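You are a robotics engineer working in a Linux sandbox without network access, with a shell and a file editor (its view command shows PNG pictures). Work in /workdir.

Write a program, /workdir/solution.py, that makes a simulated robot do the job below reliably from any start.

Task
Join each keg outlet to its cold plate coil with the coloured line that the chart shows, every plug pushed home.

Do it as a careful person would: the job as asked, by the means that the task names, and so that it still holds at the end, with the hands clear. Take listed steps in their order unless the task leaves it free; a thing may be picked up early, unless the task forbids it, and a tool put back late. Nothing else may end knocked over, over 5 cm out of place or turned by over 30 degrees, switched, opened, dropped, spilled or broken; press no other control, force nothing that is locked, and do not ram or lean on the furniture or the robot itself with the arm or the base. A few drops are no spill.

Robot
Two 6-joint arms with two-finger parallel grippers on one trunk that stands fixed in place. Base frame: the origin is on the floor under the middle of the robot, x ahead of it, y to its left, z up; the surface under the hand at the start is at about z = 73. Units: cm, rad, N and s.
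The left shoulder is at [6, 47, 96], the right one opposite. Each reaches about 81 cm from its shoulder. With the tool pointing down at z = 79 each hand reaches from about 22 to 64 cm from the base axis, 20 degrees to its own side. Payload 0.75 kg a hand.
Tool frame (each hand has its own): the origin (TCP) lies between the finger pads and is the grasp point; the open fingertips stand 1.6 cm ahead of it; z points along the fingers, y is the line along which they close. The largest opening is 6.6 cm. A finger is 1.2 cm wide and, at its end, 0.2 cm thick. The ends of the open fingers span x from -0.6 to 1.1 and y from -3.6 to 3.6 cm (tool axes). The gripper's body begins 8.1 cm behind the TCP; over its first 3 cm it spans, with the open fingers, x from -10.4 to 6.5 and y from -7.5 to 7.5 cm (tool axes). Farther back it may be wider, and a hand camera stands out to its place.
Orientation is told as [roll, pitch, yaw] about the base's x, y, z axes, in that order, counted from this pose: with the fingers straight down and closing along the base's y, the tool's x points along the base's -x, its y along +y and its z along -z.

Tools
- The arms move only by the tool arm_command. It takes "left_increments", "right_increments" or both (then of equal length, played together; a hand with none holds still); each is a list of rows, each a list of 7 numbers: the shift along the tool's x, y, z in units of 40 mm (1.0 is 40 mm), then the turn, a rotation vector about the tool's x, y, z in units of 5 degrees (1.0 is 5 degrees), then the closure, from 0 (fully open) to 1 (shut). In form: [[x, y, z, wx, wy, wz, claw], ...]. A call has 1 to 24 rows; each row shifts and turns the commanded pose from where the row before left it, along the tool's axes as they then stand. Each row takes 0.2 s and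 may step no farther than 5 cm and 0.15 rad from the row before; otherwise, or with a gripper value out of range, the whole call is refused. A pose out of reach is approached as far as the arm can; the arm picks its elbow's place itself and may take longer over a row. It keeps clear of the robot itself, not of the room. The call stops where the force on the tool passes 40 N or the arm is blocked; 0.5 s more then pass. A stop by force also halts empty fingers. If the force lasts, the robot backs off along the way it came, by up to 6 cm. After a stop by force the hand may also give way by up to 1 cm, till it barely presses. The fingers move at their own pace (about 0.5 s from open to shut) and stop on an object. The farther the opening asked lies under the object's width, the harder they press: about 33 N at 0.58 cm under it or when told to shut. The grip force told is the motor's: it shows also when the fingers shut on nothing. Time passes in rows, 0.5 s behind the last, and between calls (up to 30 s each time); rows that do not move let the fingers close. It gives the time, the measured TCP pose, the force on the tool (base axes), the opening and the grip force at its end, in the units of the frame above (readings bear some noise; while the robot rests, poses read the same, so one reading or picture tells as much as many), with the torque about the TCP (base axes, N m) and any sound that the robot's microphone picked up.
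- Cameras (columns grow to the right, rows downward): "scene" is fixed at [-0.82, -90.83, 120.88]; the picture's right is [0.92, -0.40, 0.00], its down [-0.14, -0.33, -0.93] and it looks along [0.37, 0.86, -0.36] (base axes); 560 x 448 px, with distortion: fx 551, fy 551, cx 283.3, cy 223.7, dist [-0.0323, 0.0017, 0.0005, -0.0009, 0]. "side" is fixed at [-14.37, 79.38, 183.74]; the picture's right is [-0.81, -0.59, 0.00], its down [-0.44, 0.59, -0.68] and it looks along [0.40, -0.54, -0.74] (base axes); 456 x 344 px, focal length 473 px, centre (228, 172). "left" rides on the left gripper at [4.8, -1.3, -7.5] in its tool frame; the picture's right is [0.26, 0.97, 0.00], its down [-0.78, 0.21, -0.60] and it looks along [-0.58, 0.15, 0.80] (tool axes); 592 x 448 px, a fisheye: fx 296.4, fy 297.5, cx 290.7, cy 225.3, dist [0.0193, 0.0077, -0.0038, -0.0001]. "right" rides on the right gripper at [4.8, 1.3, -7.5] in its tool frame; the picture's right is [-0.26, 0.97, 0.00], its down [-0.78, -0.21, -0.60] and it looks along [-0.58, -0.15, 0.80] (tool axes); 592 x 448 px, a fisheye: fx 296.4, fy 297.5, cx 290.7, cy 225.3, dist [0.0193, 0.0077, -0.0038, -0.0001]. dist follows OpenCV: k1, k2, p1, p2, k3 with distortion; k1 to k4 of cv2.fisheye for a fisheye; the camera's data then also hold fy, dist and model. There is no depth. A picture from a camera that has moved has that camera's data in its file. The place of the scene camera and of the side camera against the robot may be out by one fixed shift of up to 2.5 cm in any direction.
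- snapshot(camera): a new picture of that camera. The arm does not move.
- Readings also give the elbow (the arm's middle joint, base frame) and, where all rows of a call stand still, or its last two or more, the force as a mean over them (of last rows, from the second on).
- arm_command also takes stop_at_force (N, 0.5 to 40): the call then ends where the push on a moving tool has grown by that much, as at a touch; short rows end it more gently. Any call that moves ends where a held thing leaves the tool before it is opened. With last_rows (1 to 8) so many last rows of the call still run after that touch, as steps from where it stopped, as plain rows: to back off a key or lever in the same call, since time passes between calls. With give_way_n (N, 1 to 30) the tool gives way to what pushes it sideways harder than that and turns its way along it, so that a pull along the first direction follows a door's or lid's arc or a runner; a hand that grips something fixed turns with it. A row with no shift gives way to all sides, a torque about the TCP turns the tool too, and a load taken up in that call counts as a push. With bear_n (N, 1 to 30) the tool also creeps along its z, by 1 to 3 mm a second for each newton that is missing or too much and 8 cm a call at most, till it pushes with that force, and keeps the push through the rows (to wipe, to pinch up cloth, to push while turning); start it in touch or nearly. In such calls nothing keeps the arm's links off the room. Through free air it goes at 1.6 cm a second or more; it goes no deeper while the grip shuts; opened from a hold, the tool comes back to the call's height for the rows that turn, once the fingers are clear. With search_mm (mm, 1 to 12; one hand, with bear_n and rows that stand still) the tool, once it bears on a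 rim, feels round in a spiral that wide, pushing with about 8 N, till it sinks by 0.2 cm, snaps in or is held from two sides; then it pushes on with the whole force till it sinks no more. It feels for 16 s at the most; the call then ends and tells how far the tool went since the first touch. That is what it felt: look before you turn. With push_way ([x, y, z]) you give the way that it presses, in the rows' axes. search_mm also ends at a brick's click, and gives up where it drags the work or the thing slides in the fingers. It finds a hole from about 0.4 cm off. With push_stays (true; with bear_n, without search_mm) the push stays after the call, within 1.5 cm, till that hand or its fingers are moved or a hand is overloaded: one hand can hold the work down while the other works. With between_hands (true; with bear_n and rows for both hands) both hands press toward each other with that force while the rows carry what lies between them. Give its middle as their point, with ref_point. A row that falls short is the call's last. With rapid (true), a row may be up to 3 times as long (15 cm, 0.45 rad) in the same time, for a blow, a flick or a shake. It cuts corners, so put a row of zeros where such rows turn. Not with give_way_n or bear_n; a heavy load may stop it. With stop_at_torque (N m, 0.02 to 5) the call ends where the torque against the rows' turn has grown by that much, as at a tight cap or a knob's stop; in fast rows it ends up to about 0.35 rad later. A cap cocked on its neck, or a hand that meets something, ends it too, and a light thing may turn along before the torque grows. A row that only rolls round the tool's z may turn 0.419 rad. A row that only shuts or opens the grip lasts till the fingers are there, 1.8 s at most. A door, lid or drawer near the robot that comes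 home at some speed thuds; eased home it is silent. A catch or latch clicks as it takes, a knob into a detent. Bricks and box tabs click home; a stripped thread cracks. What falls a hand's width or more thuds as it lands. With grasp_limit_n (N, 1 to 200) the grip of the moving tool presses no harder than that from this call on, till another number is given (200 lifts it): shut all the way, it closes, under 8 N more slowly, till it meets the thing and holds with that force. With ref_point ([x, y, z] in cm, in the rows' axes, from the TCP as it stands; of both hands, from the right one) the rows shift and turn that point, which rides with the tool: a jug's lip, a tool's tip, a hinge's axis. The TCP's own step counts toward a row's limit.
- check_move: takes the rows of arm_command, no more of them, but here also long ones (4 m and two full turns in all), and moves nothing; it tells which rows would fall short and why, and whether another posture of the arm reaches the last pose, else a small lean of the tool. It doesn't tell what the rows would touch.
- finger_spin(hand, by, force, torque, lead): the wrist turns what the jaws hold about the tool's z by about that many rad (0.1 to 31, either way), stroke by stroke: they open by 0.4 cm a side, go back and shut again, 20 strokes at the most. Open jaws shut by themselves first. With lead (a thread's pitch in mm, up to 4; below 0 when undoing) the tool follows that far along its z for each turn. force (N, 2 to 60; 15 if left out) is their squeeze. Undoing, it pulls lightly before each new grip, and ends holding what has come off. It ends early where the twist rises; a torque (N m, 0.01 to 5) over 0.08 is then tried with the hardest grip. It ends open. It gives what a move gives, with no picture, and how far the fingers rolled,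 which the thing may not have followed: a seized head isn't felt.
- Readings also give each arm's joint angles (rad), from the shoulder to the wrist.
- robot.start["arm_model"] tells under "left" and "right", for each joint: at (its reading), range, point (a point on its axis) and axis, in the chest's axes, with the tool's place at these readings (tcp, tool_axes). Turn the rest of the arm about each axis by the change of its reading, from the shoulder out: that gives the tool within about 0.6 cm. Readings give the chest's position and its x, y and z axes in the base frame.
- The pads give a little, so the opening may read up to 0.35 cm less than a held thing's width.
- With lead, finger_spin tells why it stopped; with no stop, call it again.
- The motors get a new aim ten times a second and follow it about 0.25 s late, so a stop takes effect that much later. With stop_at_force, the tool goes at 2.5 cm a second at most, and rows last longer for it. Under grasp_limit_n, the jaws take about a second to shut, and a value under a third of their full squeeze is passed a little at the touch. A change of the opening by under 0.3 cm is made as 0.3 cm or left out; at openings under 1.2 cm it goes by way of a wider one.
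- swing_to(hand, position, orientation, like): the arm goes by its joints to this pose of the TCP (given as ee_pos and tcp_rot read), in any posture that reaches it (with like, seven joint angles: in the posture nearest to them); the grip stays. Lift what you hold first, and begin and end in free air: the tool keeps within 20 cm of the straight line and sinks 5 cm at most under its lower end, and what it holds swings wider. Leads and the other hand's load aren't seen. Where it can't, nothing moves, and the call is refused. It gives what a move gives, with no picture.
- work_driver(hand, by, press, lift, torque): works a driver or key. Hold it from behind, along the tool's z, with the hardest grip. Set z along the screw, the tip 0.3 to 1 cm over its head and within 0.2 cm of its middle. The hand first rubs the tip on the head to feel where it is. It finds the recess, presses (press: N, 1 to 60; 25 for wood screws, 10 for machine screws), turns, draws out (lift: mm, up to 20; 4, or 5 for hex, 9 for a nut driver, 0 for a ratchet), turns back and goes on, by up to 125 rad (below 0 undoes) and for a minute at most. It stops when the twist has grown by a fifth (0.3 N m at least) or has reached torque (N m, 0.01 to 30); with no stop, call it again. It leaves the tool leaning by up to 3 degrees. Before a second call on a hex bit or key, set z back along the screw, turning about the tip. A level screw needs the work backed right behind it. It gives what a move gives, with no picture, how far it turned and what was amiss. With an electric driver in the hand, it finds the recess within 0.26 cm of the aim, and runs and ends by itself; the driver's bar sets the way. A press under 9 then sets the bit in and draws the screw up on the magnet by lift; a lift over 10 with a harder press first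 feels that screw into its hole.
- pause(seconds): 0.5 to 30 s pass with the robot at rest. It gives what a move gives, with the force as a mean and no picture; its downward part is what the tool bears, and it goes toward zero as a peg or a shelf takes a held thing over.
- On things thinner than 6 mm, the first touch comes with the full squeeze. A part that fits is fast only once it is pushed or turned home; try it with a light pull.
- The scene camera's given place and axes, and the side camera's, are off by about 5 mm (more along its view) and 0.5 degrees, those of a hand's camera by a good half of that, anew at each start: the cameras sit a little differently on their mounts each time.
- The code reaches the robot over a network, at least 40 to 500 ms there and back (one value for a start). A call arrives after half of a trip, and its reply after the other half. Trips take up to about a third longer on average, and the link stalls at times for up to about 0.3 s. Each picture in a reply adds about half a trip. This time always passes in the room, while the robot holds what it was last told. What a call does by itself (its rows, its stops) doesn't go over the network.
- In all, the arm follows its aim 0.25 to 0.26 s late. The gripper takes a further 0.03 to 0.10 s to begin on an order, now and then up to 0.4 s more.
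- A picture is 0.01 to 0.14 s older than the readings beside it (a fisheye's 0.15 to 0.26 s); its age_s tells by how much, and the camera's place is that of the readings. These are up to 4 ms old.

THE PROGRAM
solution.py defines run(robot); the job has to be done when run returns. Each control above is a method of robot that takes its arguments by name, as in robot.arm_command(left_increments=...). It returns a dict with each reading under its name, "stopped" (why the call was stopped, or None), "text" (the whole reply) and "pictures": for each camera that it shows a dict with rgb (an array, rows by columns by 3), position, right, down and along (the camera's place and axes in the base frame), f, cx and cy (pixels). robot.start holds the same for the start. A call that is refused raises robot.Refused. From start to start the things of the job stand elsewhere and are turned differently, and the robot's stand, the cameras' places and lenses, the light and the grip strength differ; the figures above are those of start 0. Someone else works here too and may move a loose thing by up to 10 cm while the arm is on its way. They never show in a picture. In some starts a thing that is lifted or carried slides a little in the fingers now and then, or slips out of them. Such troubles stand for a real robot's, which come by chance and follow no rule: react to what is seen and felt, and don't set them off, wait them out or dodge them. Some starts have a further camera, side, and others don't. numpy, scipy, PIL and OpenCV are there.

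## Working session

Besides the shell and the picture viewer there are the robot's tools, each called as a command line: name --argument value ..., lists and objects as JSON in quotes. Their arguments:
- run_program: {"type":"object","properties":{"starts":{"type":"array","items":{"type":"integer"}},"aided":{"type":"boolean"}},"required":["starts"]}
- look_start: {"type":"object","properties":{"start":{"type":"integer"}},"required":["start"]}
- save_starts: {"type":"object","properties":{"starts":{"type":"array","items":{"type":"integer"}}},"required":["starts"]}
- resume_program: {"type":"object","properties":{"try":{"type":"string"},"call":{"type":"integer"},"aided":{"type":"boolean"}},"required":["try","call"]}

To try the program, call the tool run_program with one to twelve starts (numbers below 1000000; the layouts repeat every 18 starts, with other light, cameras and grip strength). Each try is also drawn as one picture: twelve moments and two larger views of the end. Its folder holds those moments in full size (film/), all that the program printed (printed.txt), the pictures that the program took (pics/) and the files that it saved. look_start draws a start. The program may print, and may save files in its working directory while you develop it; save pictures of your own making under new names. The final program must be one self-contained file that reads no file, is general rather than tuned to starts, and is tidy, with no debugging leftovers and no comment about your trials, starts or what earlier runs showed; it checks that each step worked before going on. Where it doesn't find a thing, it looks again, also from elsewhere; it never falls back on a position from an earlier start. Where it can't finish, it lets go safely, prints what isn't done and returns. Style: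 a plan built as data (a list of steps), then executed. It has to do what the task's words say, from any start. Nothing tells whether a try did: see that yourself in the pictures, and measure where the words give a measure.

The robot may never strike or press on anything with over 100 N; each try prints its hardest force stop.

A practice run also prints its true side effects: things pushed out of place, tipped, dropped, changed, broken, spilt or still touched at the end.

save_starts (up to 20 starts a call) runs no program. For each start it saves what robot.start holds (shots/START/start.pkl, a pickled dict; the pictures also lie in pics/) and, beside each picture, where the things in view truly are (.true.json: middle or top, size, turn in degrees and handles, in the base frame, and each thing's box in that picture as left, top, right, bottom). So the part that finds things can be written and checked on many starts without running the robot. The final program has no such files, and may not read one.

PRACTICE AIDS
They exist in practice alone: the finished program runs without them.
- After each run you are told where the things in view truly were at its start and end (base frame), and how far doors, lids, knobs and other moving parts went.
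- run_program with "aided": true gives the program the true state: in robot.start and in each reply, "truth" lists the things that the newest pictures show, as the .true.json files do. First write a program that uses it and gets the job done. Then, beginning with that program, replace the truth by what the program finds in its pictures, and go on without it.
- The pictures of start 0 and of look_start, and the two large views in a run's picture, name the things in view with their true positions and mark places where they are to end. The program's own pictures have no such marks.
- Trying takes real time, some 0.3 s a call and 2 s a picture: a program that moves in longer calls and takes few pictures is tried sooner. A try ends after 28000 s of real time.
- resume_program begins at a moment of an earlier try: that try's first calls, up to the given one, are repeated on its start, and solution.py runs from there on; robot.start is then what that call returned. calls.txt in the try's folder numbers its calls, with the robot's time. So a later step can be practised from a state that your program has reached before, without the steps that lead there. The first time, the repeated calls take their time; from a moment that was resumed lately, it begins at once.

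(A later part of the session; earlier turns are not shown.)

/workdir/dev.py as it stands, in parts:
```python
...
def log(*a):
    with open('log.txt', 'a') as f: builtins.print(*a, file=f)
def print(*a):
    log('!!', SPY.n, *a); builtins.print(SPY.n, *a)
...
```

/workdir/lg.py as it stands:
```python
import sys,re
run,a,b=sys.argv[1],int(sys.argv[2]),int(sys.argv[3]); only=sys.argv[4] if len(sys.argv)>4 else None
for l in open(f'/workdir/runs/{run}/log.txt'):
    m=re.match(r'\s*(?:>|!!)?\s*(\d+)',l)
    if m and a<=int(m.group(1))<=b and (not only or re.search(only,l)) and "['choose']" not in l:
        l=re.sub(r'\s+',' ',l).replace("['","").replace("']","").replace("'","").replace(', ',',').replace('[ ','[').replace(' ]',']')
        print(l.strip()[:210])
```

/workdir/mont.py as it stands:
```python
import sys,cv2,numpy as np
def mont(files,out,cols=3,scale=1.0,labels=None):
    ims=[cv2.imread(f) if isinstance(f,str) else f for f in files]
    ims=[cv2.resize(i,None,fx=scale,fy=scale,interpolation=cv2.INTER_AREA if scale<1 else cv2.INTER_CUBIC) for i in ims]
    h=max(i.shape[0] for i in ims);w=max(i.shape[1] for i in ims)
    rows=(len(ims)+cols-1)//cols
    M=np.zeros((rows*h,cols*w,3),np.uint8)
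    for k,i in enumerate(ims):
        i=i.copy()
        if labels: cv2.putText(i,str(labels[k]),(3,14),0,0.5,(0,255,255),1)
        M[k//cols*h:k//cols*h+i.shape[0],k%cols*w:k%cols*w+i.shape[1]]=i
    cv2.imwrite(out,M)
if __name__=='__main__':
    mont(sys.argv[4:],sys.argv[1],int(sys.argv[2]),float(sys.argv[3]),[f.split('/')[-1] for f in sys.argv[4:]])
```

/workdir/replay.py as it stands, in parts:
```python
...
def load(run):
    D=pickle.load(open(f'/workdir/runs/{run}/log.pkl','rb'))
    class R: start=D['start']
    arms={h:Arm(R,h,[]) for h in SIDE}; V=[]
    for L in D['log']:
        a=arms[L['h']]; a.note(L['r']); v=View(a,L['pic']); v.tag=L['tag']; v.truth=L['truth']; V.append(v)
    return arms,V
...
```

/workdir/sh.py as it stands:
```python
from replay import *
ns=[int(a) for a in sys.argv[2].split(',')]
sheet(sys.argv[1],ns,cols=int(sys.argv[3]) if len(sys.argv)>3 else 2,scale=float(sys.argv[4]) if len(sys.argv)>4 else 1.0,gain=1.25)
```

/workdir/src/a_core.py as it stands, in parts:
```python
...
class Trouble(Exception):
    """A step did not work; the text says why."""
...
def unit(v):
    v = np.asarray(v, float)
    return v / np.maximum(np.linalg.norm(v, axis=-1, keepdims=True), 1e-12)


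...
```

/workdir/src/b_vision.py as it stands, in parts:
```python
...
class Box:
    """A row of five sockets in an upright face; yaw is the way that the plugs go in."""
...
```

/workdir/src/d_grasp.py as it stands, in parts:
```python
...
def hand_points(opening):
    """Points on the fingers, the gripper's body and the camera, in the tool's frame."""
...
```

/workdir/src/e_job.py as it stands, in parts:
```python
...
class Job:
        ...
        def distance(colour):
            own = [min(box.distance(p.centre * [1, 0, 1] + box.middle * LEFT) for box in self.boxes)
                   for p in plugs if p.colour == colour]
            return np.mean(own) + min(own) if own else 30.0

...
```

```bash
cd /workdir; python lg.py 021_start34 340 400 | cut -c1-200; python sh.py 021_start34 352,362,365,367 2 0.8
```

```text
340 677.6 [] r [35.7,-23.57,100.04] F [1.9 1.8 -0.] w 5.04 []
> 348 loose_plugs () -> (orange[26.1 13.71 73.62] ax[0.12 0.99 -0.] 0.92,yellow[26.04 30.03 73.63] ax[-0.22 0.98 -0.01] 0.81,yellow[25.36 -29.5 73.63] ax[0.19 -0.98 -0.01] 0.73,green[31.9 -25.13 73.62
349 check every row is in reach
350 check every row is in reach
> 350 choose () -> (<green R1>,G(cost 10.3 right [29.28 -7.99 74.44] z[0. 0. -1.] open 2.2 cord True direct False green[31.9 -25.13 73.62] ax[0.15 -0.99 -0.] 0.52))
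351 697.0 [] l [29.55,32.61,106.21] F [1.9 -1.2 1.] w 6.59 []
352 700.5 aim_grasp r [29.81,-7.48,82.34] F [0.3 0.3 0.9] w 4.56 []
> 353 near_find (view353) -> None
354 704.5 aim_grasp r [32.42,-23.64,81.66] F [0.1 0.2 0.9] w 4.56 []
> 355 near_find (view355) -> green[31.8 -25.14 73.71] ax[0.14 -0.99 -0.01] 0.58
> 355 aim_grasp (<green R1>) -> G(cost 0.0 right [31.69 -24.33 74.55] z[0.04 -0.31 -0.95] open 3.0 cord False direct True green[31.8 -25.14 73.71] ax[0.14 -0.99 -0.01] 0.58)
356 708.1 touch_down r [32.22,-23.7,77.45] F [0.9 1. 0.3] w 3.04 []
357 709.3 touch_down r [32.21,-23.66,76.42] F [-0.4 0.6 0.1] w 3.04 [(green,[32.3,-25.4,73.8],90)]
358 710.4 touch_down r [31.95,-23.89,75.52] F [0.5 -0.4 1.2] w 3.04 [(green,[32.3,-25.4,73.8],90)]
359 712.3 touch_down r [32.08,-23.86,74.8] F [-0.1 -0.6 4.4] w 3.07 [(green,[32.3,-25.4,73.8],90)] ["stopped in row 5 (right hand): the force on the tool changed by as much as was asked; the commanded
> 359 touch_down () -> 0.14
360 714.0 pick r [32.1,-23.85,74.8] F [0.9 0.9 1.9] w 1.45 [(green,[32.2,-25.4,73.8],90)]
361 715.8 pick r [32.07,-23.93,78.04] F [1.3 0.8 -1.9] w 1.45 [(green,[32.1,-25.4,77.0],89)]
> 362 find_held (view362) -> (green[31.64 -25.23 77.] ax[0.13 -0.99 -0.01] 0.00,0.58)
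> 362 sight () -> (view362,green[-0.39 0.02 1.09] ax[-0.95 -0. 0.32] 0.00)
> 362 pick () -> green[-0.39 0.02 1.09] ax[-0.95 -0. 0.32] 0.00
363 721.5 line_up r [44.44,-13.12,80.39] F [0.1 0.2 0.7] w 1.45 [(green,[45.5,-14.2,79.2],92)]
364 723.4 line_up r [45.76,-13.49,78.36] F [-2.1 -1.8 0.6] w 1.45 [(green,[46.8,-14.5,77.2],92)]
> 365 find_held (view365) -> (green[46.26 -14.39 77.07] ax[1. -0. 0.01] 0.00,0.57)
> 365 sight () -> (view365,green[-0.34 0.02 1.04] ax[-0.95 -0. 0.3] 0.00)
366 725.9 line_up r [47.96,-13.55,78.5] F [-2.7 -2.3 0.2] w 1.45 [(green,[48.9,-14.5,77.3],91)]
> 367 find_held (view367) -> (green[48.43 -14.42 77.19] ax[1. -0.01 0.01] 0.00,0.54)
> 367 sight () -> (view367,green[-0.35 0.02 1.04] ax[-0.95 -0. 0.3] 0.00)
368 728.4 line_up r [49.0,-13.64,78.63] F [-2.6 -2.5 0.6] w 1.45 [(green,[49.9,-14.6,77.4],91)]
369 730.2 line_up r [49.51,-13.57,78.6] F [-3. -2.6 0.1] w 1.45 [(green,[50.4,-14.5,77.4],90)]
> 369 line_up (<green R1>) -> (green[-0.35 0.02 1.04] ax[-0.95 -0. 0.3] 0.00,[53.06 -14.45 77.32])
370 731.9 enter r [49.8,-13.59,78.57] F [-2.8 -1.9 0.8] w 1.45 [(green,[50.7,-14.5,77.3],91)]
371 733.5 enter r [50.07,-13.56,78.64] F [-3.9 -2.6 0.6] w 1.45 [(green,[51.0,-14.5,77.4],91)]
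372 735.2 enter r [50.28,-13.54,78.69] F [-5.3 -3.8 1.7] w 1.45 [(green,[51.2,-14.5,77.5],91)]
373 736.9 enter r [50.38,-13.55,78.7] F [-7.1 -4.2 3.1] w 1.45 [(green,[51.3,-14.5,77.5],90)]
374 738.6 enter r [50.48,-13.54,78.66] F [-8.3 -4.2 4.3] w 1.45 [(green,[51.4,-14.5,77.5],91)]
375 740.4 enter r [50.85,-13.58,78.68] F [-8.7 -5.3 4.4] w 1.45 [(green,[51.8,-14.5,77.5],91)]
376 742.0 enter r [50.96,-13.54,78.64] F [-12.2 -7.5 6.6] w 1.45 [(green,[51.8,-14.5,77.4],91)]
> 376 enter (<green R1>) -> None
377 744.5 push_home r [51.04,-13.58,78.63] F [-13.5 -3.3 2.] w 1.45 [(green,[51.9,-14.5,77.4],91)]
378 746.5 push_home r [51.1,-13.61,78.64] F [-16. -1.9 -1.2] w 1.45 [(green,[52.0,-14.5,77.4],91)]
379 748.4 push_home r [51.51,-13.67,78.73] F [-14.8 -0.6 -4.8] w 1.45 [(green,[52.4,-14.5,77.5],90)] heard: snap
380 749.9 push_home r [51.52,-13.66,78.72] F [-16.6 -0.9 -0.4] w 1.45 [(green,[52.4,-14.5,77.5],90)]
381 753.0 ease r [51.52,-13.55,78.72] F [-5.8 -2.3 5.9] w 1.45 [(green,[52.4,-14.5,77.5],91)]
382 754.6 ease r [51.5,-13.54,78.73] F [-1.8 -1.3 0.7] w 1.45 [(green,[52.4,-14.5,77.5],91)]
> 382 ease () -> None
> 382 push_home (<green R1>) -> True
> 382 plug_in (<green R1>) -> True
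383 756.5 let_go r [51.44,-13.52,78.73] F [-1.9 -1.5 -0.2] w 2.83 [(green,[52.4,-14.5,77.5],90)]
384 758.0 let_go r [51.0,-13.65,80.0] F [1.9 2.1 -1.1] w 2.83 [(green,[52.4,-14.5,77.5],90)]
385 759.6 let_go r [50.44,-14.11,85.49] F [1.4 1.1 -2.3] w 2.86 []
> 385 let_go () -> None
386 761.1 check_seat r [51.07,-13.75,86.28] F [-2.4 -2.3 -1.9] w 4.98 []
> 387 find_seated (view387) -> None
388 763.3 check_seat r [48.71,-12.08,85.03] F [2.2 1.9 -2.4] w 5.0 []
> 389 find_seated (view389) -> None
390 765.8 check_seat r [49.42,-14.34,85.74] F [1.8 3.1 -1.6] w 4.96 []
> 391 find_seated (view391) -> None
> 391 check_seat (<green R1>) -> None
> 391 inspect (<green R1>) -> None
392 769.2 [] r [36.03,-24.12,100.76] F [1.7 1.6 0.4] w 4.96 []
> 400 loose_plugs () -> (yellow[26.13 30.12 73.63] ax[-0.21 0.98 -0.01] 0.87,yellow[25.28 -29.48 73.63] ax[0.18 -0.98 -0.01] 0.82)
```

View /workdir/v/a.png

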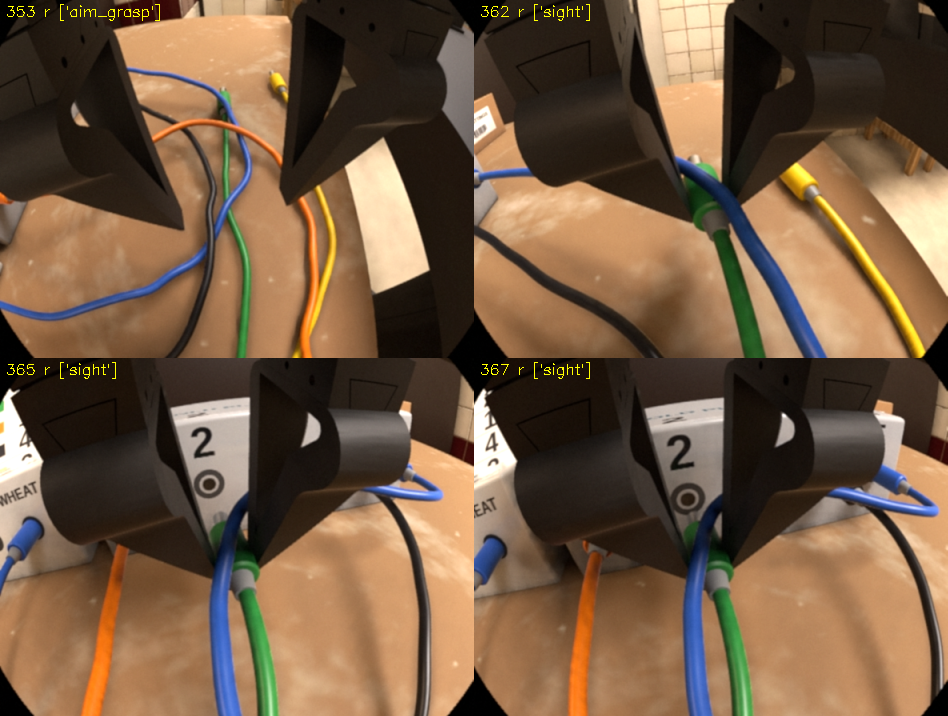

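```bash
cd /workdir; python ins.py '021_*' '019_*' | grep -E 'start|S|FAIL|B|reseat' | cut -c1-150
```

```text
019_start1
019_start2
   240 bla x-0.6 z1.1 l e10 18/10S 18/1 18/13 19/15 23/17* 
   402 yel x-0.3 z1.1 l e10 19/10S 19/-0 19/15 20/16 21/13 24/16B* 
  1047 yel x-0.6 z1.2 l e14 17/12 17/16 19/19 24/-2B* 
019_start4
   166 blu x-0.5 z1.2 l e10 19/10S 19/2 19/10 20/18 20/17 22/16 24/2B* 
   306 ora x-0.3 z1.1 r e10 18/11S 18/2 18/11 18/16 20/16 24/20* 
   441 yel x-0.5 z1.1 l e17 18/14 18/16 19/19 20/21 24/2B* 
019_start5
   353 gre x-0.5 z1.2 l e10 17/10S 17/1 17/11 19/14 20/16 24/15* 
   450 blu x-0.4 z1.1 l e9 18/10S 18/2 18/11 19/18 24/16* 
   501 yel x-0.4 z1.2 l e10 13/11S 13/1 13/15 13/16 14/19 14/23 15/1B FAIL
  526 reseat l 17/8 17/15 17/15 17/19 20/18 23/11* 
019_start6
   125 bla x-0.5 z1.1 l e14 17/11 17/17 18/19 18/22 19/4B FAIL
  146 reseat l 19/11 19/16 19/15 19/19 20/2B FAIL
  162 reseat l 24/12S* 
   228 blu x-0.5 z1.1 r e9 14/8S 14/2 18/8 19/15 20/18 24/17* 
   349 gre x-0.1 z1.0 l e10 19/8S 19/3 19/10 19/14 23/17* 
   424 gre x-0.6 z1.1 r e10 18/8S 18/2 18/9 19/13 20/18 23/15* 
   548 ora x-0.3 z1.1 l e13 18/10S 18/1 18/11 19/15 20/19 24/17* 
   599 yel x-0.5 z1.1 l e10 19/9S 19/2 19/13 19/15 24/16* 
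019_start8
   155 blu x-0.6 z1.1 l e13 18/9 19/12 20/18 20/21 24/-1B* 
   337 yel x-0.6 z1.4 l e10 17/9S 17/0 19/11 20/18 24/15* 
021_start19
   125 bla x-0.5 z1.2 l e10 18/10S 18/2 18/9 19/15 20/19 24/16* 
   172 blu x-0.5 z1.2 l e10 19/9S 19/2 19/11 19/17 23/14* 
   450 ora x-0.2 z1.1 l e13 17/9S 17/1 17/10 17/17 18/20 18/20 20/19 20/18 20/20 24/17* 
   504 ora x-0.4 z1.4 r e10 24/11S* 
021_start20
   122 gre x-0.4 z1.3 l e10 19/10S 19/-1 19/12 20/16 24/12* 
   240 bla x-0.6 z1.4 l e10 19/10S 19/2 19/13 19/17 20/18 24/15* 
   354 blu x-0.4 z1.1 r e10 18/10S 18/1 18/9 19/16 20/20 20/21 24/16* 
   403 yel x-0.3 z1.2 l e13 19/10S 19/1 19/12 20/16 23/12* 
   554 ora x-0.4 z1.1 l e13 17/10S 17/2 18/11 19/12 24/15* 
021_start25
    55 bla x-0.4 z1.2 l e10 19/7S 19/0 19/10 20/14 22/16 24/20* 
   103 blu x-0.3 z1.2 l e10 20/11S 20/23 20/12 20/16 20/22 20/23 24/13* 
   268 yel x-0.5 z1.1 r e13 18/10S 18/1 18/11 18/16 19/18 20/22 24/14* 
   321 yel x-0.3 z1.4 l e10 19/9S 19/1 19/12 20/16 20/18 24/16* 
   439 gre x-0.7 z1.1 r e10 19/10S 19/2 19/13 19/17 19/18 19/22 20/2B FAIL
  463 reseat r 19/9 19/14 20/15 21/18 24/1B* 
   505 ora x-0.3 z1.0 r e9 19/11S 19/2 19/16 20/12 22/16 24/21* 
   583 ora x-0.6 z1.2 l e8 15/11S 15/1 15/9 15/14 16/15 17/23 17/20 17/24 18/23 18/22 FAIL
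  609 reseat l 18/12 19/14 19/18 19/20 20/15 24/14* 
021_start27
    55 blu x-0.5 z1.2 l e13 19/10S 19/1 19/11 20/20 24/15* 
   312 gre x-0.5 z1.2 l e10 17/9S 17/1 17/10 18/12 20/16 24/15* 
   358 bla x-0.4 z1.3 l e14 19/10S 19/1 19/10 19/18 19/20 19/20 19/20 19/20 19/25 19/3B FAIL
  387 reseat l 18/9 18/14 18/18 18/19 19/20 19/18 19/20 19/1B FAIL
  408 reseat l 24/12S* 
   448 gre x-0.4 z1.1 r e9 18/9S 18/2 18/9 19/14 20/16 24/16* 
   495 yel x-0.6 z1.3 l e14 18/10S 18/2 18/14 18/15 20/15 24/18* 
   590 ora x-0.5 z1.1 r e13 19/8S 19/2 19/11 19/14 24/19* 
   638 ora x-0.3 z1.3 l e10 18/10S 18/9 18/9 18/15 18/20 18/22 19/20 19/20 19/24 22/16 24/16* 
021_start28
    54 blu x-0.4 z1.2 r e9 17/9S 17/1 17/10 19/13 19/18 20/19 24/16* 
   201 blu x-0.4 z1.4 l e9 8/10S 8/15 8/13 8/16 8/20 8/21 8/2B FAIL
   226 blu x-0.4 z1.4 l e10 13/11S 13/2 13/13 14/18 14/18 14/22 14/2B FAIL
   304 blu x-0.3 z1.1 l e14 20/11S 20/2 19/14 20/17 23/12* 
   357 gre x-0.5 z1.2 r e10 18/9S 18/0 19/13 19/15 23/14* 
   402 bla x-0.3 z1.1 r e13 18/11S 18/-0 18/13 18/16 19/18 19/20 24/16* 
   450 gre x-0.5 z1.2 l e14 19/9S 19/1 19/11 19/15 19/21 19/19 20/20 20/21 20/22 24/18* 
   505 yel x-0.5 z1.1 r e14 18/10S 18/-0 19/11 19/14 20/18 22/17 24/20* 
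   556 yel x-0.5 z1.1 l e8 19/10S 19/2 19/11 19/14 20/18 24/17* 
   609 ora x-0.4 z1.4 l e10 19/9S 19/0 19/11 19/14 20/19 24/14* 
   685 ora x-0.3 z1.2 r e10 17/9S 17/0 18/13 19/15 24/15* 
  714 reseat l 23/10 24/14 24/17 24/19 24/4B FAIL
021_start29
    54 blu x-0.5 z1.3 l e13 18/10S 18/-0 18/14 19/14 19/20 20/21 24/11* 
   155 blu x-0.3 z1.4 r e9 19/7S 19/1 19/10 19/13 20/16 24/15* 
   249 bla x-0.5 z1.3 l e10 18/10S 18/0 19/11 19/15 24/14* 
   295 gre x-0.4 z1.3 l e13 18/10S 18/2 18/9 19/13 20/18 24/15* 
   343 yel x-0.3 z1.2 l e10 18/8S 18/0 18/12 19/17 20/18 24/18* 
   558 ora x-0.4 z1.6 l e10 18/10S 18/1 18/11 18/14 18/18 19/20 20/20 20/24 24/17* 
021_start30
   166 gre x-0.6 z1.2 l e9 19/8S 19/1 19/12 20/13 20/18 23/12* 
   313 blu x-0.5 z1.2 l e9 19/10S 19/1 19/9 19/16 22/16 24/16* 
   461 ora x-0.5 z1.1 l e10 18/9S 18/1 18/12 18/17 18/17 18/21 19/18 19/19 20/20 24/18* 
   539 yel x-0.5 z1.3 l e13 19/9S 19/2 19/11 19/18 19/16 19/21 22/14 24/14* 
021_start31
   197 blu x-0.5 z1.2 l e9 14/9S 14/1 18/11 19/12 24/13* 
   289 gre x-0.6 z1.3 r e10 24/10S* 
   404 yel x-0.5 z1.1 l e14 17/11 17/14 18/18 19/22 19/4B FAIL
  426 reseat l 19/12 19/15 20/17 24/11* 
   512 ora x-0.3 z1.1 r e10 17/10S 17/2 18/10 19/14 20/21 20/21 24/17* 
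021_start32
    54 bla x-0.4 z1.1 l e10 20/10S 20/2 20/10 20/16 24/13* 
   125 bla x-0.4 z1.4 r e10 20/10S 20/16 22/9 22/11 24/15* 
   172 blu x-0.5 z1.1 l e10 19/10S 19/2 19/12 19/17 20/17 22/17 24/2B* 
   267 yel x-0.5 z1.1 l e10 18/10S 18/2 18/10 19/18 19/18 20/20 24/12* 
   315 yel x-0.4 z1.3 r e13 19/10S 19/1 19/10 19/13 20/18 24/14* 
   361 gre x-0.4 z1.0 l e13 18/10S 18/2 18/10 18/15 19/16 19/20 24/15* 
   410 gre x-0.4 z1.3 r e13 19/10S 19/-0 19/13 19/14 23/15* 
   457 ora x-0.5 z1.3 r e8 8/11S 8/16 8/14 8/16 8/18 8/22 8/22 8/22 8/24 8/-0B FAIL
   483 ora x-0.3 z1.1 r e10 17/10S 17/1 18/14 18/20 18/20 18/20 24/11* 
   558 ora x-0.5 z1.1 l e13 18/10S 18/3 18/10 19/14 19/18 20/20 24/17* 
021_start33
    54 bla x-0.7 z1.5 r e10 18/9S 18/-0 19/12 19/16 20/18 24/17* 
    98 bla x-0.2 z1.1 l e13 20/10S 20/12 20/13 20/16 20/18 20/19 24/15* 
   147 blu x-0.4 z1.2 l e9 18/9S 18/2 18/11 19/14 24/17* 
   192 gre x-0.3 z1.2 r e10 20/11S 20/-0 20/15 20/18 24/15* 
   358 blu x-0.3 z1.0 l e13 19/11S 19/-1 19/12 20/14 23/14* 
   434 gre x-0.5 z1.2 l e10 17/10S 17/2 17/12 17/15 18/16 19/18 24/14* 
   479 yel x-0.5 z1.2 r e10 20/10S 20/-0 20/13 20/16 24/14* 
   525 yel x-0.3 z1.2 l e9 18/8S 18/1 18/13 18/14 19/16 20/19 24/16* 
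   606 ora x-0.4 z1.1 r e8 8/11S 8/11 8/10 8/16 8/17 8/24B FAIL
021_start34
   124 blu x-0.3 z1.2 l e9 17/9S 17/1 18/15 18/15 19/18 19/21 19/5B FAIL
  148 reseat l 19/11 19/14 20/18 23/13* 
   187 gre x-0.4 z1.1 l e10 24/11S* 
   320 ora x-0.3 z1.0 r e10 18/8S 18/2 19/11 19/14 23/17* 
   457 yel x-0.4 z1.1 l e9 17/8S 17/1 18/10 18/13 20/17 24/13* 
021_start35
   518 blu x-0.4 z1.2 l e9 13/11S 13/1 12/13 13/19 13/17 13/20 13/2B FAIL
   750 ora x-0.4 z1.2 l e9 19/10S 19/-0 19/12 20/17 24/12* 
   823 blu x-0.4 z1.2 l e14 17/8 19/14 20/18 24/14B* 
  852 reseat l 23/11 24/13 24/16 24/20 24/3B FAIL
```

```bash
cd /workdir; python lg.py 021_start35 180 480 'choose|aim_grasp \(|pick \(|resting|!!|touch_down \(|plug_in \(|near_find' | cut -c1-190
```

```text
> 182 near_find (view182) -> green[40.73 -43.98 73.82] ax[-0.12 -0.99 -0.02] 0.93
> 182 aim_grasp (<green R1>) -> G(cost 0.0 right [40.83 -43.12 74.79] z[-0.04 -0.31 -0.95] open 3.0 cord False direct True green[40.73 -43.98 73.82] ax[-0.12 -0.99 -0.02] 0.93)
> 186 touch_down () -> 0.07
> 189 pick () -> green[-0.51 0.03 1.14] ax[-0.95 0. 0.32] 0.00
> 209 plug_in (<green R1>) -> True
> 223 choose () -> (<green L0>,G(cost 0.0 left [46.89 17.41 74.79] z[-0.03 0.31 -0.95] open 3.0 cord False direct True green[46.79 18.26 73.85] ax[-0.11 0.99 0.] 0.88))
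> 226 near_find (view226) -> green[46.83 18.33 73.94] ax[-0.1 0.99 -0.03] 0.90
> 226 aim_grasp (<green L0>) -> G(cost 0.0 left [46.91 17.51 74.79] z[-0.03 0.31 -0.95] open 3.0 cord False direct True green[46.83 18.33 73.94] ax[-0.1 0.99 -0.03] 0.90)
> 231 touch_down () -> 1.03
!! 231 Trouble with the green lines plug for its keg outlet: something lies under the fingers.
> 244 choose () -> (<green L0>,G(cost 2.5 left [46.92 17.41 74.79] z[-0.03 0.31 -0.95] open 3.0 cord False direct True green[46.84 18.26 73.85] ax[-0.1 1. 0.] 0.87))
> 247 near_find (view247) -> green[46.82 18.33 73.89] ax[-0.1 0.99 -0.03] 0.89
> 247 aim_grasp (<green L0>) -> G(cost 2.5 left [46.9 17.5 74.79] z[-0.03 0.31 -0.95] open 3.0 cord False direct True green[46.82 18.33 73.89] ax[-0.1 0.99 -0.03] 0.89)
> 252 touch_down () -> 1.12
!! 252 Trouble with the green lines plug for its keg outlet: something lies under the fingers.
> 265 choose () -> (<green L0>,G(cost 5.0 left [46.94 17.42 74.79] z[-0.03 0.31 -0.95] open 3.0 cord False direct True green[46.86 18.27 73.85] ax[-0.09 1. -0.] 0.88))
> 268 near_find (view268) -> green[46.84 18.31 73.99] ax[-0.1 0.99 -0.03] 0.92
> 268 aim_grasp (<green L0>) -> G(cost 5.0 left [46.92 17.51 74.79] z[-0.03 0.31 -0.95] open 3.0 cord False direct True green[46.84 18.31 73.99] ax[-0.1 0.99 -0.03] 0.92)
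> 273 touch_down () -> 0.97
!! 273 Trouble with the green lines plug for its keg outlet: something lies under the fingers.
> 286 choose () -> (<green L0>,G(cost 7.5 left [46.92 17.44 74.79] z[-0.03 0.31 -0.95] open 3.0 cord False direct True green[46.83 18.29 73.85] ax[-0.11 0.99 0.] 0.89))
> 289 near_find (view289) -> green[46.84 18.31 73.96] ax[-0.1 0.99 -0.03] 0.92
> 289 aim_grasp (<green L0>) -> G(cost 7.5 left [46.92 17.5 74.79] z[-0.03 0.31 -0.95] open 3.0 cord False direct True green[46.84 18.31 73.96] ax[-0.1 0.99 -0.03] 0.92)
> 294 touch_down () -> 0.98
!! 294 Trouble with the green lines plug for its keg outlet: something lies under the fingers.
> 307 choose () -> (<green L0>,G(cost 7.7 left [47.13 14.16 74.99] z[0.17 0.03 -0.98] open 3.4 cord True direct False green[46.8 18.25 73.85] ax[-0.1 1. -0.] 0.86))
> 310 near_find (view310) -> green[46.85 18.39 73.8] ax[-0.09 1. -0.02] 0.93
> 310 aim_grasp (<green L0>) -> G(cost 7.0 left [47.26 14.5 74.68] z[0. 0. -1.] open 3.4 cord True direct False green[46.85 18.39 73.8] ax[-0.09 1. -0.02] 0.93)
> 315 touch_down () -> 0.36
> 317 pick () -> None
> 317 resting_place (<green L0>) -> P[42.05 22.09 74.68]
> 332 choose () -> (<green L0>,G(cost 7.4 left [42.38 20.35 74.68] z[0. 0. -1.] open 3.4 cord True direct False green[42.33 26.07 73.85] ax[0.06 1. -0.] 0.89))
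> 335 near_find (view335) -> green[42.3 26.19 73.85] ax[0.03 1. -0.01] 0.92
> 335 aim_grasp (<green L0>) -> G(cost 7.4 left [42.2 20.8 74.68] z[0. 0. -1.] open 3.4 cord True direct False green[42.3 26.19 73.85] ax[0.03 1. -0.01] 0.92)
> 339 touch_down () -> 0.22
> 341 pick () -> None
> 341 resting_place (<green L0>) -> P[46.07 26.61 74.68]
> 356 choose () -> (<green L0>,G(cost 7.3 left [46.58 26.65 74.68] z[0. 0. -1.] open 3.4 cord True direct False green[46.4 31.75 73.87] ax[0.04 1. -0.01] 0.96))
> 359 near_find (view359) -> green[46.31 31.91 73.9] ax[0.01 1. -0.01] 0.94
> 359 aim_grasp (<green L0>) -> G(cost 7.1 left [46.27 27.7 74.68] z[0. 0. -1.] open 3.4 cord True direct False green[46.31 31.91 73.9] ax[0.01 1. -0.01] 0.94)
> 363 touch_down () -> 0.28
> 365 pick () -> None
> 365 resting_place (<green L0>) -> P[42.02 21.79 74.68]
> 380 choose () -> (<green L0>,G(cost 7.7 left [41.9 19.15 74.68] z[0. 0. -1.] open 3.4 cord True direct False green[42.19 25.84 73.86] ax[0.1 1. -0.] 0.92))
> 383 near_find (view383) -> green[42.21 26. 73.8] ax[0.08 1. -0.] 0.90
> 383 aim_grasp (<green L0>) -> G(cost 7.1 left [41.9 21.55 74.68] z[0. 0. -1.] open 3.4 cord True direct False green[42.21 26. 73.8] ax[0.08 1. -0.] 0.90)
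> 387 touch_down () -> 0.23
> 389 pick () -> None
> 389 resting_place (<green L0>) -> P[46.04 27.54 74.68]
> 404 choose () -> (<green L0>,G(cost 7.1 left [46.05 26.35 74.68] z[0. 0. -1.] open 3.4 cord True direct False green[46.77 30.55 73.86] ax[0.23 0.97 -0.01] 0.93))
> 407 near_find (view407) -> green[46.75 30.65 73.86] ax[0.22 0.98 -0.01] 0.99
> 407 aim_grasp (<green L0>) -> G(cost 7.2 left [45.74 25.9 74.68] z[0. 0. -1.] open 3.4 cord True direct False green[46.75 30.65 73.86] ax[0.22 0.98 -0.01] 0.99)
> 411 touch_down () -> 0.26
> 413 pick () -> None
> 413 resting_place (<green L0>) -> P[39.61 17.77 74.68]
> 428 choose () -> (<green L0>,G(cost 7.2 left [39.77 17.64 74.68] z[0. 0. -1.] open 3.4 cord True direct False green[42.18 21.78 73.86] ax[0.54 0.84 -0.01] 0.85))
> 431 near_find (view431) -> green[42.24 21.99 73.83] ax[0.53 0.85 -0.01] 0.97
> 431 aim_grasp (<green L0>) -> G(cost 7.0 left [40.06 18.54 74.68] z[0. 0. -1.] open 3.4 cord True direct False green[42.24 21.99 73.83] ax[0.53 0.85 -0.01] 0.97)
> 435 touch_down () -> 0.22
> 437 pick () -> None
> 437 resting_place (<green L0>) -> P[43.95 26.47 74.68]
> 452 choose () -> (<green L0>,G(cost 7.0 left [44.23 26.51 74.68] z[0. 0. -1.] open 3.4 cord True direct False green[45.86 29.93 73.86] ax[0.47 0.88 -0.01] 0.91))
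> 455 near_find (view455) -> green[45.84 30.07 73.89] ax[0.47 0.88 -0.01] 1.00
> 455 aim_grasp (<green L0>) -> G(cost 7.1 left [43.82 26.19 74.68] z[0. 0. -1.] open 3.4 cord True direct False green[45.84 30.07 73.89] ax[0.47 0.88 -0.01] 1.00)
> 459 touch_down () -> 0.24
> 461 pick () -> None
> 461 resting_place (<green L0>) -> P[39.85 18.19 74.68]
> 476 choose () -> (<green L0>,G(cost 7.2 left [39.76 17.94 74.68] z[0. 0. -1.] open 3.4 cord True direct False green[42.27 21.88 73.86] ax[0.57 0.82 -0.01] 0.92))
> 479 near_find (view479) -> green[42.29 22.03 73.78] ax[0.57 0.82 -0.] 1.00
> 479 aim_grasp (<green L0>) -> G(cost 7.1 left [39.73 18.26 74.68] z[0. 0. -1.] open 3.4 cord True direct False green[42.29 22.03 73.78] ax[0.57 0.82 -0.] 1.00)
```

```bash
cd /workdir; python lg.py 021_start35 224 234 | cut -c1-230; python lg.py 021_start33 290 312 | cut -c1-260; python sh.py 021_start35 222,226 2 0.8; cp v/a.png v/b.png;  python sh.py 021_start33 292,303,305,306 2 0.8
```

```text
224 416.5 [] r [29.26,-33.06,106.15] F [1.9 1.2 0.8] w 6.55 []
225 420.2 aim_grasp l [47.19,17.45,82.45] F [0. -0.4 0.6] w 4.49 []
> 226 near_find (view226) -> green[46.83 18.33 73.94] ax[-0.1 0.99 -0.03] 0.90
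> 226 aim_grasp (<green L0>) -> G(cost 0.0 left [46.91 17.51 74.79] z[-0.03 0.31 -0.95] open 3.0 cord False direct True green[46.83 18.33 73.94] ax[-0.1 0.99 -0.03] 0.90)
227 423.5 touch_down l [47.02,17.62,77.24] F [0.3 -0.6 0.8] w 3.0 []
228 424.6 touch_down l [46.89,17.67,76.34] F [0.7 0.1 0.6] w 3.0 [(green,[46.5,18.3,73.8],90)]
229 425.6 touch_down l [46.81,17.69,75.7] F [-3.1 2.2 5.7] w 3.0 [(green,[46.5,18.3,73.8],90)]
230 426.9 touch_down l [46.97,17.44,75.58] F [2.3 -1.8 2.7] w 3.0 [(green,[46.5,18.3,73.8],90)] ["stopped in row 3 (left hand): the force on the tool changed by as much as was asked; the commanded pose now lies
231 428.6 touch_down l [47.0,17.44,75.59] F [0.4 -0.5 2.7] w 3.0 [(green,[46.5,18.3,73.8],90)] ["stopped in row 5 (left hand): the force on the tool changed by as much as was asked; the commanded pose now lies 
> 231 touch_down () -> 1.03
!! 231 Trouble with the green lines plug for its keg outlet: something lies under the fingers.
232 429.9 let_go l [46.96,17.51,75.63] F [-0.4 0.4 1.5] w 4.2 [(green,[46.5,18.3,73.8],90)]
233 431.3 let_go l [46.64,17.72,76.87] F [0.6 -0.5 -1.6] w 4.2 [(green,[46.5,18.3,73.8],90)]
234 432.8 let_go l [47.04,16.38,82.58] F [0.1 -0.2 -1.2] w 4.2 []
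> 234 let_go () -> None
> 234 recover () -> None
> 291 loose_plugs () -> (orange[24. 33.66 74.06] ax[-0.02 1. -0.02] 0.89,yellow[30.62 -28.47 74.06] ax[-0.01 -1. -0.02] 0.83,yellow[31.98 32.35 74.05] ax[0.02 1. -0.01] 0.83,orange[24.84 -27.05 74.06] ax[0.02 -
> 291 choose () -> (<green L0>,G(cost 7.8 left [36.78 6.84 74.87] z[0. 0. -1.] open 3.2 cord True direct False green[38.43 13.99 74.06] ax[0.27 0.96 -0.01] 0.64))
292 581.3 [] r [29.78,-32.27,105.96] F [1.6 1.2 0.9] w 6.59 []
293 584.9 aim_grasp l [37.37,6.69,82.39] F [0.5 -0.4 0.9] w 4.51 []
> 294 near_find (view294) -> green[38.42 14.07 73.98] ax[0.28 0.96 0.] 0.82
> 294 aim_grasp (<green L0>) -> G(cost 7.5 left [36.88 8.35 74.87] z[0. 0. -1.] open 3.4 cord True direct False green[38.42 14.07 73.98] ax[0.28 0.96 0.] 0.82)
295 588.6 touch_down l [36.92,8.09,76.94] F [0.6 -0.8 0.3] w 3.4 []
296 589.7 touch_down l [36.95,8.41,76.06] F [-0.2 -0.1 0.9] w 3.37 []
297 590.9 touch_down l [36.97,8.52,75.29] F [0.1 1.8 3.3] w 3.37 []
298 592.9 touch_down l [37.15,8.13,74.4] F [-0.3 0.9 2.3] w 3.4 [] ["stopped in row 5 (left hand): the force on the tool changed by as much as was asked; the commanded pose now lies on the rows line,as far alon
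> 298 touch_down () -> 0.05
299 594.5 pick l [37.16,8.13,74.41] F [-1.4 1. 0.7] w 0.44 []
300 596.3 pick l [36.87,8.48,77.35] F [1.5 -2.1 -2.2] w 0.44 []
> 300 pick () -> None
> 300 resting_place (<green L0>) -> P[40.12 20.08 74.87]
301 599.3 lay_down l [40.21,17.44,81.27] F [12.8 -18. -6.5] w 0.44 []
302 600.9 lay_down l [40.44,18.42,79.27] F [13.2 -21. -2.2] w 0.44 []
303 603.1 lay_down l [39.96,17.55,77.3] F [5. -8.2 -0.4] w 0.41 [] ["stopped in row 8 (left hand): the force on the tool changed by as much as was asked; the commanded pose now lies on the rows line,as far alon
304 609.3 let_go l [40.01,17.55,77.39] F [4.1 -7.8 -1.1] w 0.67 []
305 610.7 let_go l [39.96,17.66,79.51] F [6.7 -10.6 -3.5] w 0.78 []
306 612.3 let_go l [39.95,17.31,83.9] F [12.3 -16.9 -10.4] w 2.15 []
> 306 let_go () -> None
> 306 lay_down (<green L0>) -> None
307 613.9 [] l [39.67,18.19,87.8] F [-2.5 1.4 -0.6] w 2.33 [] heard: pop,stopped in row 5 (left hand): the force on the tool passed its limit at 42 N (the readings are from after the stop); the commanded pose i
!! 307 Trouble with the green lines plug for its keg outlet: the left arm was held up on its way.
> 307 recover () -> None
308 618.1 [] l [30.74,32.83,105.75] F [1.4 -1.2 0.7] w 2.85 []
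> 308 recover () -> None
309 619.5 [] r [29.46,-32.29,105.63] F [-1.1 -1. -1.3] w 6.59 []
310 620.9 [] l [30.51,33.28,105.92] F [-0.2 0.2 -1.2] w 2.85 []
311 622.2 [] r [29.81,-32.04,105.98] F [-1.6 -0.7 -1.7] w 6.59 []
312 626.2 check_seat l [52.04,9.07,86.04] F [-2.3 2.6 0.1] w 5.03 []
```

View /workdir/v/b.png

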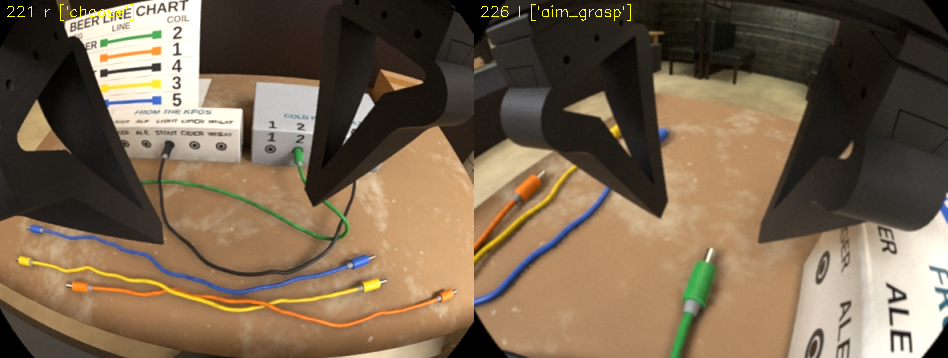

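View /workdir/v/a.png

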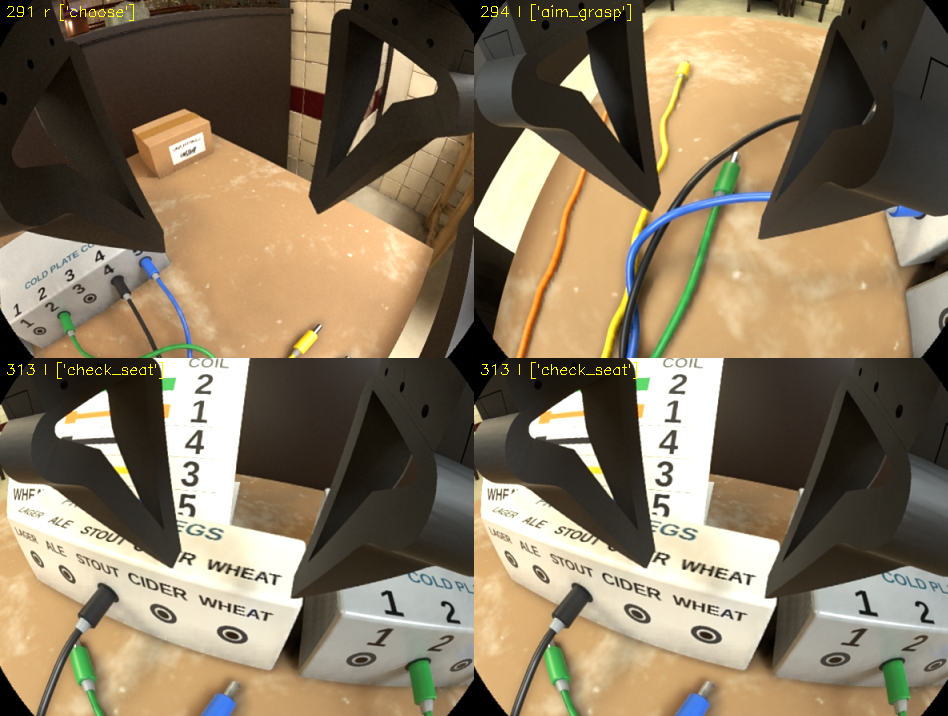

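```bash
cd /workdir; cat > st.py <<'E'
import sys,re,glob,pickle,numpy as np
for run in sorted(sum((glob.glob(f'/workdir/runs/{a}') for a in sys.argv[1:]),[])):
    ev=[]; big=[]
    for l in open(run+'/log.txt'):
        m=re.match(r'> (\d+) aim_grasp \(<(\w+) (\w)\w>\) -> G\(cost (\S+) (\w).*cord (\w+) direct (\w+)',l)
        if m: ev.append(m.group(2)[:3]+m.group(5)+('c' if m.group(6)=='True' else '' if m.group(7)=='True' else 'i'))
        if re.match(r'> \d+ lay_down',l): ev[-1]+='~'
        if re.match(r'> \d+ reseat',l): ev[-1]+='R'
        m=re.match(r'!! (\d+) Trouble.*?: (.*)',l)
        if m: ev.append(f'[{m.group(1)} {m.group(2)[:14]}]')
        m=re.match(r"\s+(\d+) \S+ \[(.*?)\] (\w) \[.*?\] F \[(.*?)\]",l)
        if m:
            if 'pop' in l: ev.append(f'POP{m.group(1)}')
            if 'thud' in l: ev.append(f'THUD{m.group(1)}')
            if 'left the' in l or 'slip' in l: ev.append(f'SLIP{m.group(1)}')
            F=np.linalg.norm([float(x) for x in m.group(4).split()])
            if m.group(2).strip("'") in ('','line_up','lay_down','let_go','pick','aim_grasp','choose','check_seat','recover') and F>9: big.append(f"{m.group(1)}{m.group(2).strip(chr(39))[:3]}:{F:.0f}")
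    off=set()
    for L in pickle.load(open(run+'/views.pkl','rb'))['views']:
        for t in L['truth'] or []:
            if t['name'].endswith('line plug') and t['centre'][2]<71 and t['name'][:3] not in {o[0] for o in off}: off.add((t['name'][:3],L['n']))
    out=[]
    for e in ev:
        if len(out)>3 and e[0]=='[' and out[-1][0]=='[' and out[-1][-10:]==e[-10:]: continue
        out.append(e)
    print(run.split('/')[-1][-2:],' '.join(out)[:420],'| F',' '.join(big[:8]),'| OFF' if off else '',off or '')
E
python st.py '021_*' '019_*'
```

```text
t1  | F   
t2 grer greli~ grel blar blal~ blal bluli~ blur blur yell [438 the plug is no] orar oral yelrc~ THUD677 yelrc~ yelrc~ THUD804 yelrc~ yelrc [893 the fingers cl] yelrc POP964~ yelli~ yell yellc~ [1131 the left arm w] yellc [1188 the fingers cl] yellc [1249 the fingers cl] yellc [1313 the fingers cl] yellc [1374 the fingers cl] | F 960lay:10 961lay:11 | OFF {('yel', 841)}
t4 blal blari~ blar blul blur grer orar grel oral yell yelr | F 94let:9  
t5 blur blali~ blal blul [158 something lies] [176 the plug is no] blari~ blar grer grel blulc~ blulc~ blul yellR yelr oral orari~ orar | F   
t6 blar blali~ blalRR bluli~ blur blur grel SLIP319 [319 it slipped fro] grel grer~ grer orar orali~ oral yell yelr | F   
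t8 blar blal [127 there is no ro] blul blur~ blur yelr yell SLIP303 [303 it slipped fro] yell grel grer orari~ orar orali~ oral | F   
19 blar blali~ blal blul blur grel grer yelr yell oral orar | F   
20 grer greli SLIP91~ grel blar blal~ blal bluli~ blur blur yell yelr orar oral | F   
25 blal blul bluri~ blar blur yelr yell grel grerc~ grerR orar orali~ oralR | F   
27 blul blal~ blur blar~ blar [233 there is no ro] blal~ blal~ grel blalRR grer yell yelr orar oral | F   
28 blur blulc~ blal~ blal blul~ blulc~ THUD279 blul grer blar grel yelr yell oral orari~ orarR | F   
29 blul blurc~ blur [124 something lies] blur blar blal grel yell grer [382 something lies] grer yelr orar oral | F   
30 blar blali~ blal grel greri~ grerc~ grer blul blur orar oral yell~ yell yelr | F   
31 blar~ blar blali~ blal blul blur grer greli~ grel yellR yelr orar oral | F   
32 blal blarc~ blar blul blur yell yelr grel grer orar orali~ oral | F   
33 blar blal blul grer blurc~ blur grelc~ POP307 [307 the left arm w] blul grelc~ grel yelr yell orar~ orar THUD638~ [683 no way to take] | F 301lay:23 302lay:25 303lay:10 305let:13 306let:23 | OFF {('ora', 631)}
34 blur blul~ blulR grel blal blar orar grer yell yelri~ yelr orarc~ orarc~ orarc [808 the fingers cl] orarc~ orarc [936 the fingers cl] orarc [1000 the fingers cl] orarc [1065 the fingers cl] orarc [1130 the fingers cl] orarc [1195 the fingers cl] orarc [1261 the fingers cl] [1316 there is no ro] orarc [1381 the fingers cl] | F 1263let:12 | OFF {('ora', 365)}
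35 blal~ blal blari~ blar grer grel [231 something lies] grel [252 something lies] grel [273 something lies] grel [294 something lies] grelc~ grelc~ grelc~ grelc~ grelc~ grelc~ grelc~ grelc~ blul blur yell yelr orar oral blulc~ blulR | F 441let:19  
```

```bash
cd /workdir; cat > t23.py <<'E'
from replay import *
import re
rows=[]
for run in sorted(glob.glob('/workdir/runs/01[5-9]_*')+glob.glob('/workdir/runs/02*')):
    try: boxes=[Box(*b) for b in pickle.load(open(run+'/views.pkl','rb'))['boxes']]
    except Exception: continue
    g=None
    for l in open(run+'/log.txt'):
        m=re.match(r'> (\d+) aim_grasp .*G\(cost \S+ (\w+) \[(.*?)\] z\[(.*?)\] open (\S+) cord False direct (\w+) \w+\[(.*?)\] ax\[(.*?)\]',l)
        if m:
            f=lambda k: np.array(m.group(k).split(),float)
            z=unit(f(4)); ax=f(8); x=-unit(ax-(ax@z)*z); R=np.array([x,np.cross(z,x),z]).T; g=(f(3),R,float(m.group(5)),m.group(6))
        m=re.match(r'> (\d+) touch_down \(\) -> (\S+)',l)
        if m and g:
            p,R,o,d=g; g=None
            if d!='True': continue
            old=min(b.distance(p+hand_points(o)@R.T).min() for b in boxes)
            rail=np.array(list(product((-3.5,0,3.5),np.linspace(-7.5,7.5,16),(-8.1,))))
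            new=min(b.distance(p+rail@R.T).min() for b in boxes)
            if new<0.8 or float(m.group(2))>0.5: rows.append((round(new,2),round(old,2),float(m.group(2)),run[-11:],m.group(1),p,R[:,2],o))
for r in sorted(rows,key=lambda r:r[0]): print(*r)
E
python t23.py
```

```text
-0.91 0.66 1.03 021_start35 231 [46.91 17.51 74.79] [-0.03  0.31 -0.95] 3.0
-0.91 0.67 1.12 021_start35 252 [46.9  17.5  74.79] [-0.03  0.31 -0.95] 3.0
-0.91 0.65 0.97 021_start35 273 [46.92 17.51 74.79] [-0.03  0.31 -0.95] 3.0
-0.91 0.65 0.98 021_start35 294 [46.92 17.5  74.79] [-0.03  0.31 -0.95] 3.0
-0.86 0.55 0.09 021_start19 210 [ 49.05 -39.95  74.79] [ 0.11 -0.29 -0.95] 3.0
-0.75 0.63 -0.03 /018_start5 44 [ 46.83 -39.4   74.48] [ 0.04 -0.31 -0.95] 3.0
-0.73 0.63 -0.08 /019_start5 44 [ 46.89 -39.43  74.48] [ 0.04 -0.31 -0.95] 3.0
-0.24 1.63 0.29 021_start29 239 [45.06 19.92 74.39] [-0.07  0.3  -0.95] 3.0
-0.08 0.47 0.05 /019_start8 44 [ 49.72 -38.33  74.71] [ 0.01 -0.22 -0.98] 3.0
0.22 2.02 0.07 /019_start2 114 [45.61 21.65 74.48] [ 0.    0.31 -0.95] 3.0
0.32 1.96 0.28 /018_start3 56 [45.04 22.38 74.8 ] [ 0.03  0.31 -0.95] 3.0
0.33 0.7 0.39 021_start35 45 [51.14 29.87 75.06] [ 0.17  0.3  -0.94] 3.0
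0.39 2.03 -0.01 /017_start3 42 [44.69 21.67 74.97] [ 0.04  0.31 -0.95] 3.0
0.42 0.92 -0.02 021_start30 44 [ 50.47 -40.14  74.82] [ 0.18 -0.3  -0.94] 3.0
0.43 1.19 0.21 021_start27 93 [47.93 26.64 75.24] [ 0.15  0.32 -0.94] 3.0
0.49 0.84 0.13 /019_start4 44 [48.41 27.87 74.93] [ 0.18  0.3  -0.94] 3.0
0.54 1.9 0.17 021_start27 165 [ 44.52 -36.5   74.97] [-0.13 -0.28 -0.95] 3.0
0.55 0.79 0.05 021_start33 44 [ 51.86 -29.92  75.23] [ 0.21 -0.19 -0.96] 3.0
0.57 1.25 0.19 021_start27 120 [ 55.45 -41.17  75.24] [ 0.35 -0.01 -0.94] 3.0
0.73 2.43 0.04 021_start30 351 [ 45.08 -37.68  74.55] [ 0.01 -0.31 -0.95] 3.0
1.56 3.66 0.77 021_start27 277 [44.8  19.28 74.97] [ 0.01  0.31 -0.95] 2.4
1.89 4.01 0.75 021_start27 251 [44.17 20.87 74.97] [-0.01  0.31 -0.95] 2.4
3.27 4.8 0.89 021_start29 124 [ 43.77 -31.81  74.39] [ 0.08 -0.3  -0.95] 3.0
3.54 5.21 0.56 021_start29 145 [ 43.56 -32.17  74.39] [ 0.15 -0.27 -0.95] 3.0
3.87 3.02 0.73 /017_start0 297 [44.84 10.53 74.97] [ 0.25  0.18 -0.95] 2.4
3.97 4.01 0.86 /019_start5 158 [43.17  9.16 74.48] [ 0.21  0.23 -0.95] 2.4
4.77 6.25 0.71 /018_start5 448 [41.33 12.17 74.48] [ 0.14  0.27 -0.95] 2.4
6.98 7.81 0.51 021_start27 348 [40.05 18.75 74.97] [ 0.16  0.27 -0.95] 2.4
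7.92 9.94 0.74 021_start20 205 [37.99 11.02 74.61] [ 0.07  0.3  -0.95] 2.4
8.45 10.55 0.68 /019_start2 205 [37.45 14.41 74.48] [ 0.01  0.31 -0.95] 2.4
12.24 14.32 0.76 /019_start6 389 [ 33.09 -29.21  74.91] [ 0.04 -0.31 -0.95] 2.4
14.93 16.99 0.94 021_start29 382 [ 31.2  -20.6   74.39] [ 0.05 -0.3  -0.95] 2.4
21.75 23.58 2.69 /015_start0 577 [ 23.34 -30.15  74.89] [-0.03 -0.31 -0.95] 3.0
21.75 23.58 2.71 /015_start0 607 [ 23.34 -30.12  74.89] [-0.03 -0.31 -0.95] 3.0
21.75 23.58 2.74 /015_start0 721 [ 23.34 -30.13  74.89] [-0.03 -0.31 -0.95] 3.0
21.76 23.59 2.71 /015_start0 683 [ 23.33 -30.15  74.89] [-0.03 -0.31 -0.95] 3.0
21.79 23.62 2.64 /015_start0 645 [ 23.33 -30.13  74.89] [-0.03 -0.31 -0.95] 3.0
22.28 24.08 2.69 /015_start0 406 [ 23.32 -30.22  74.89] [-0.   -0.31 -0.95] 3.0
```

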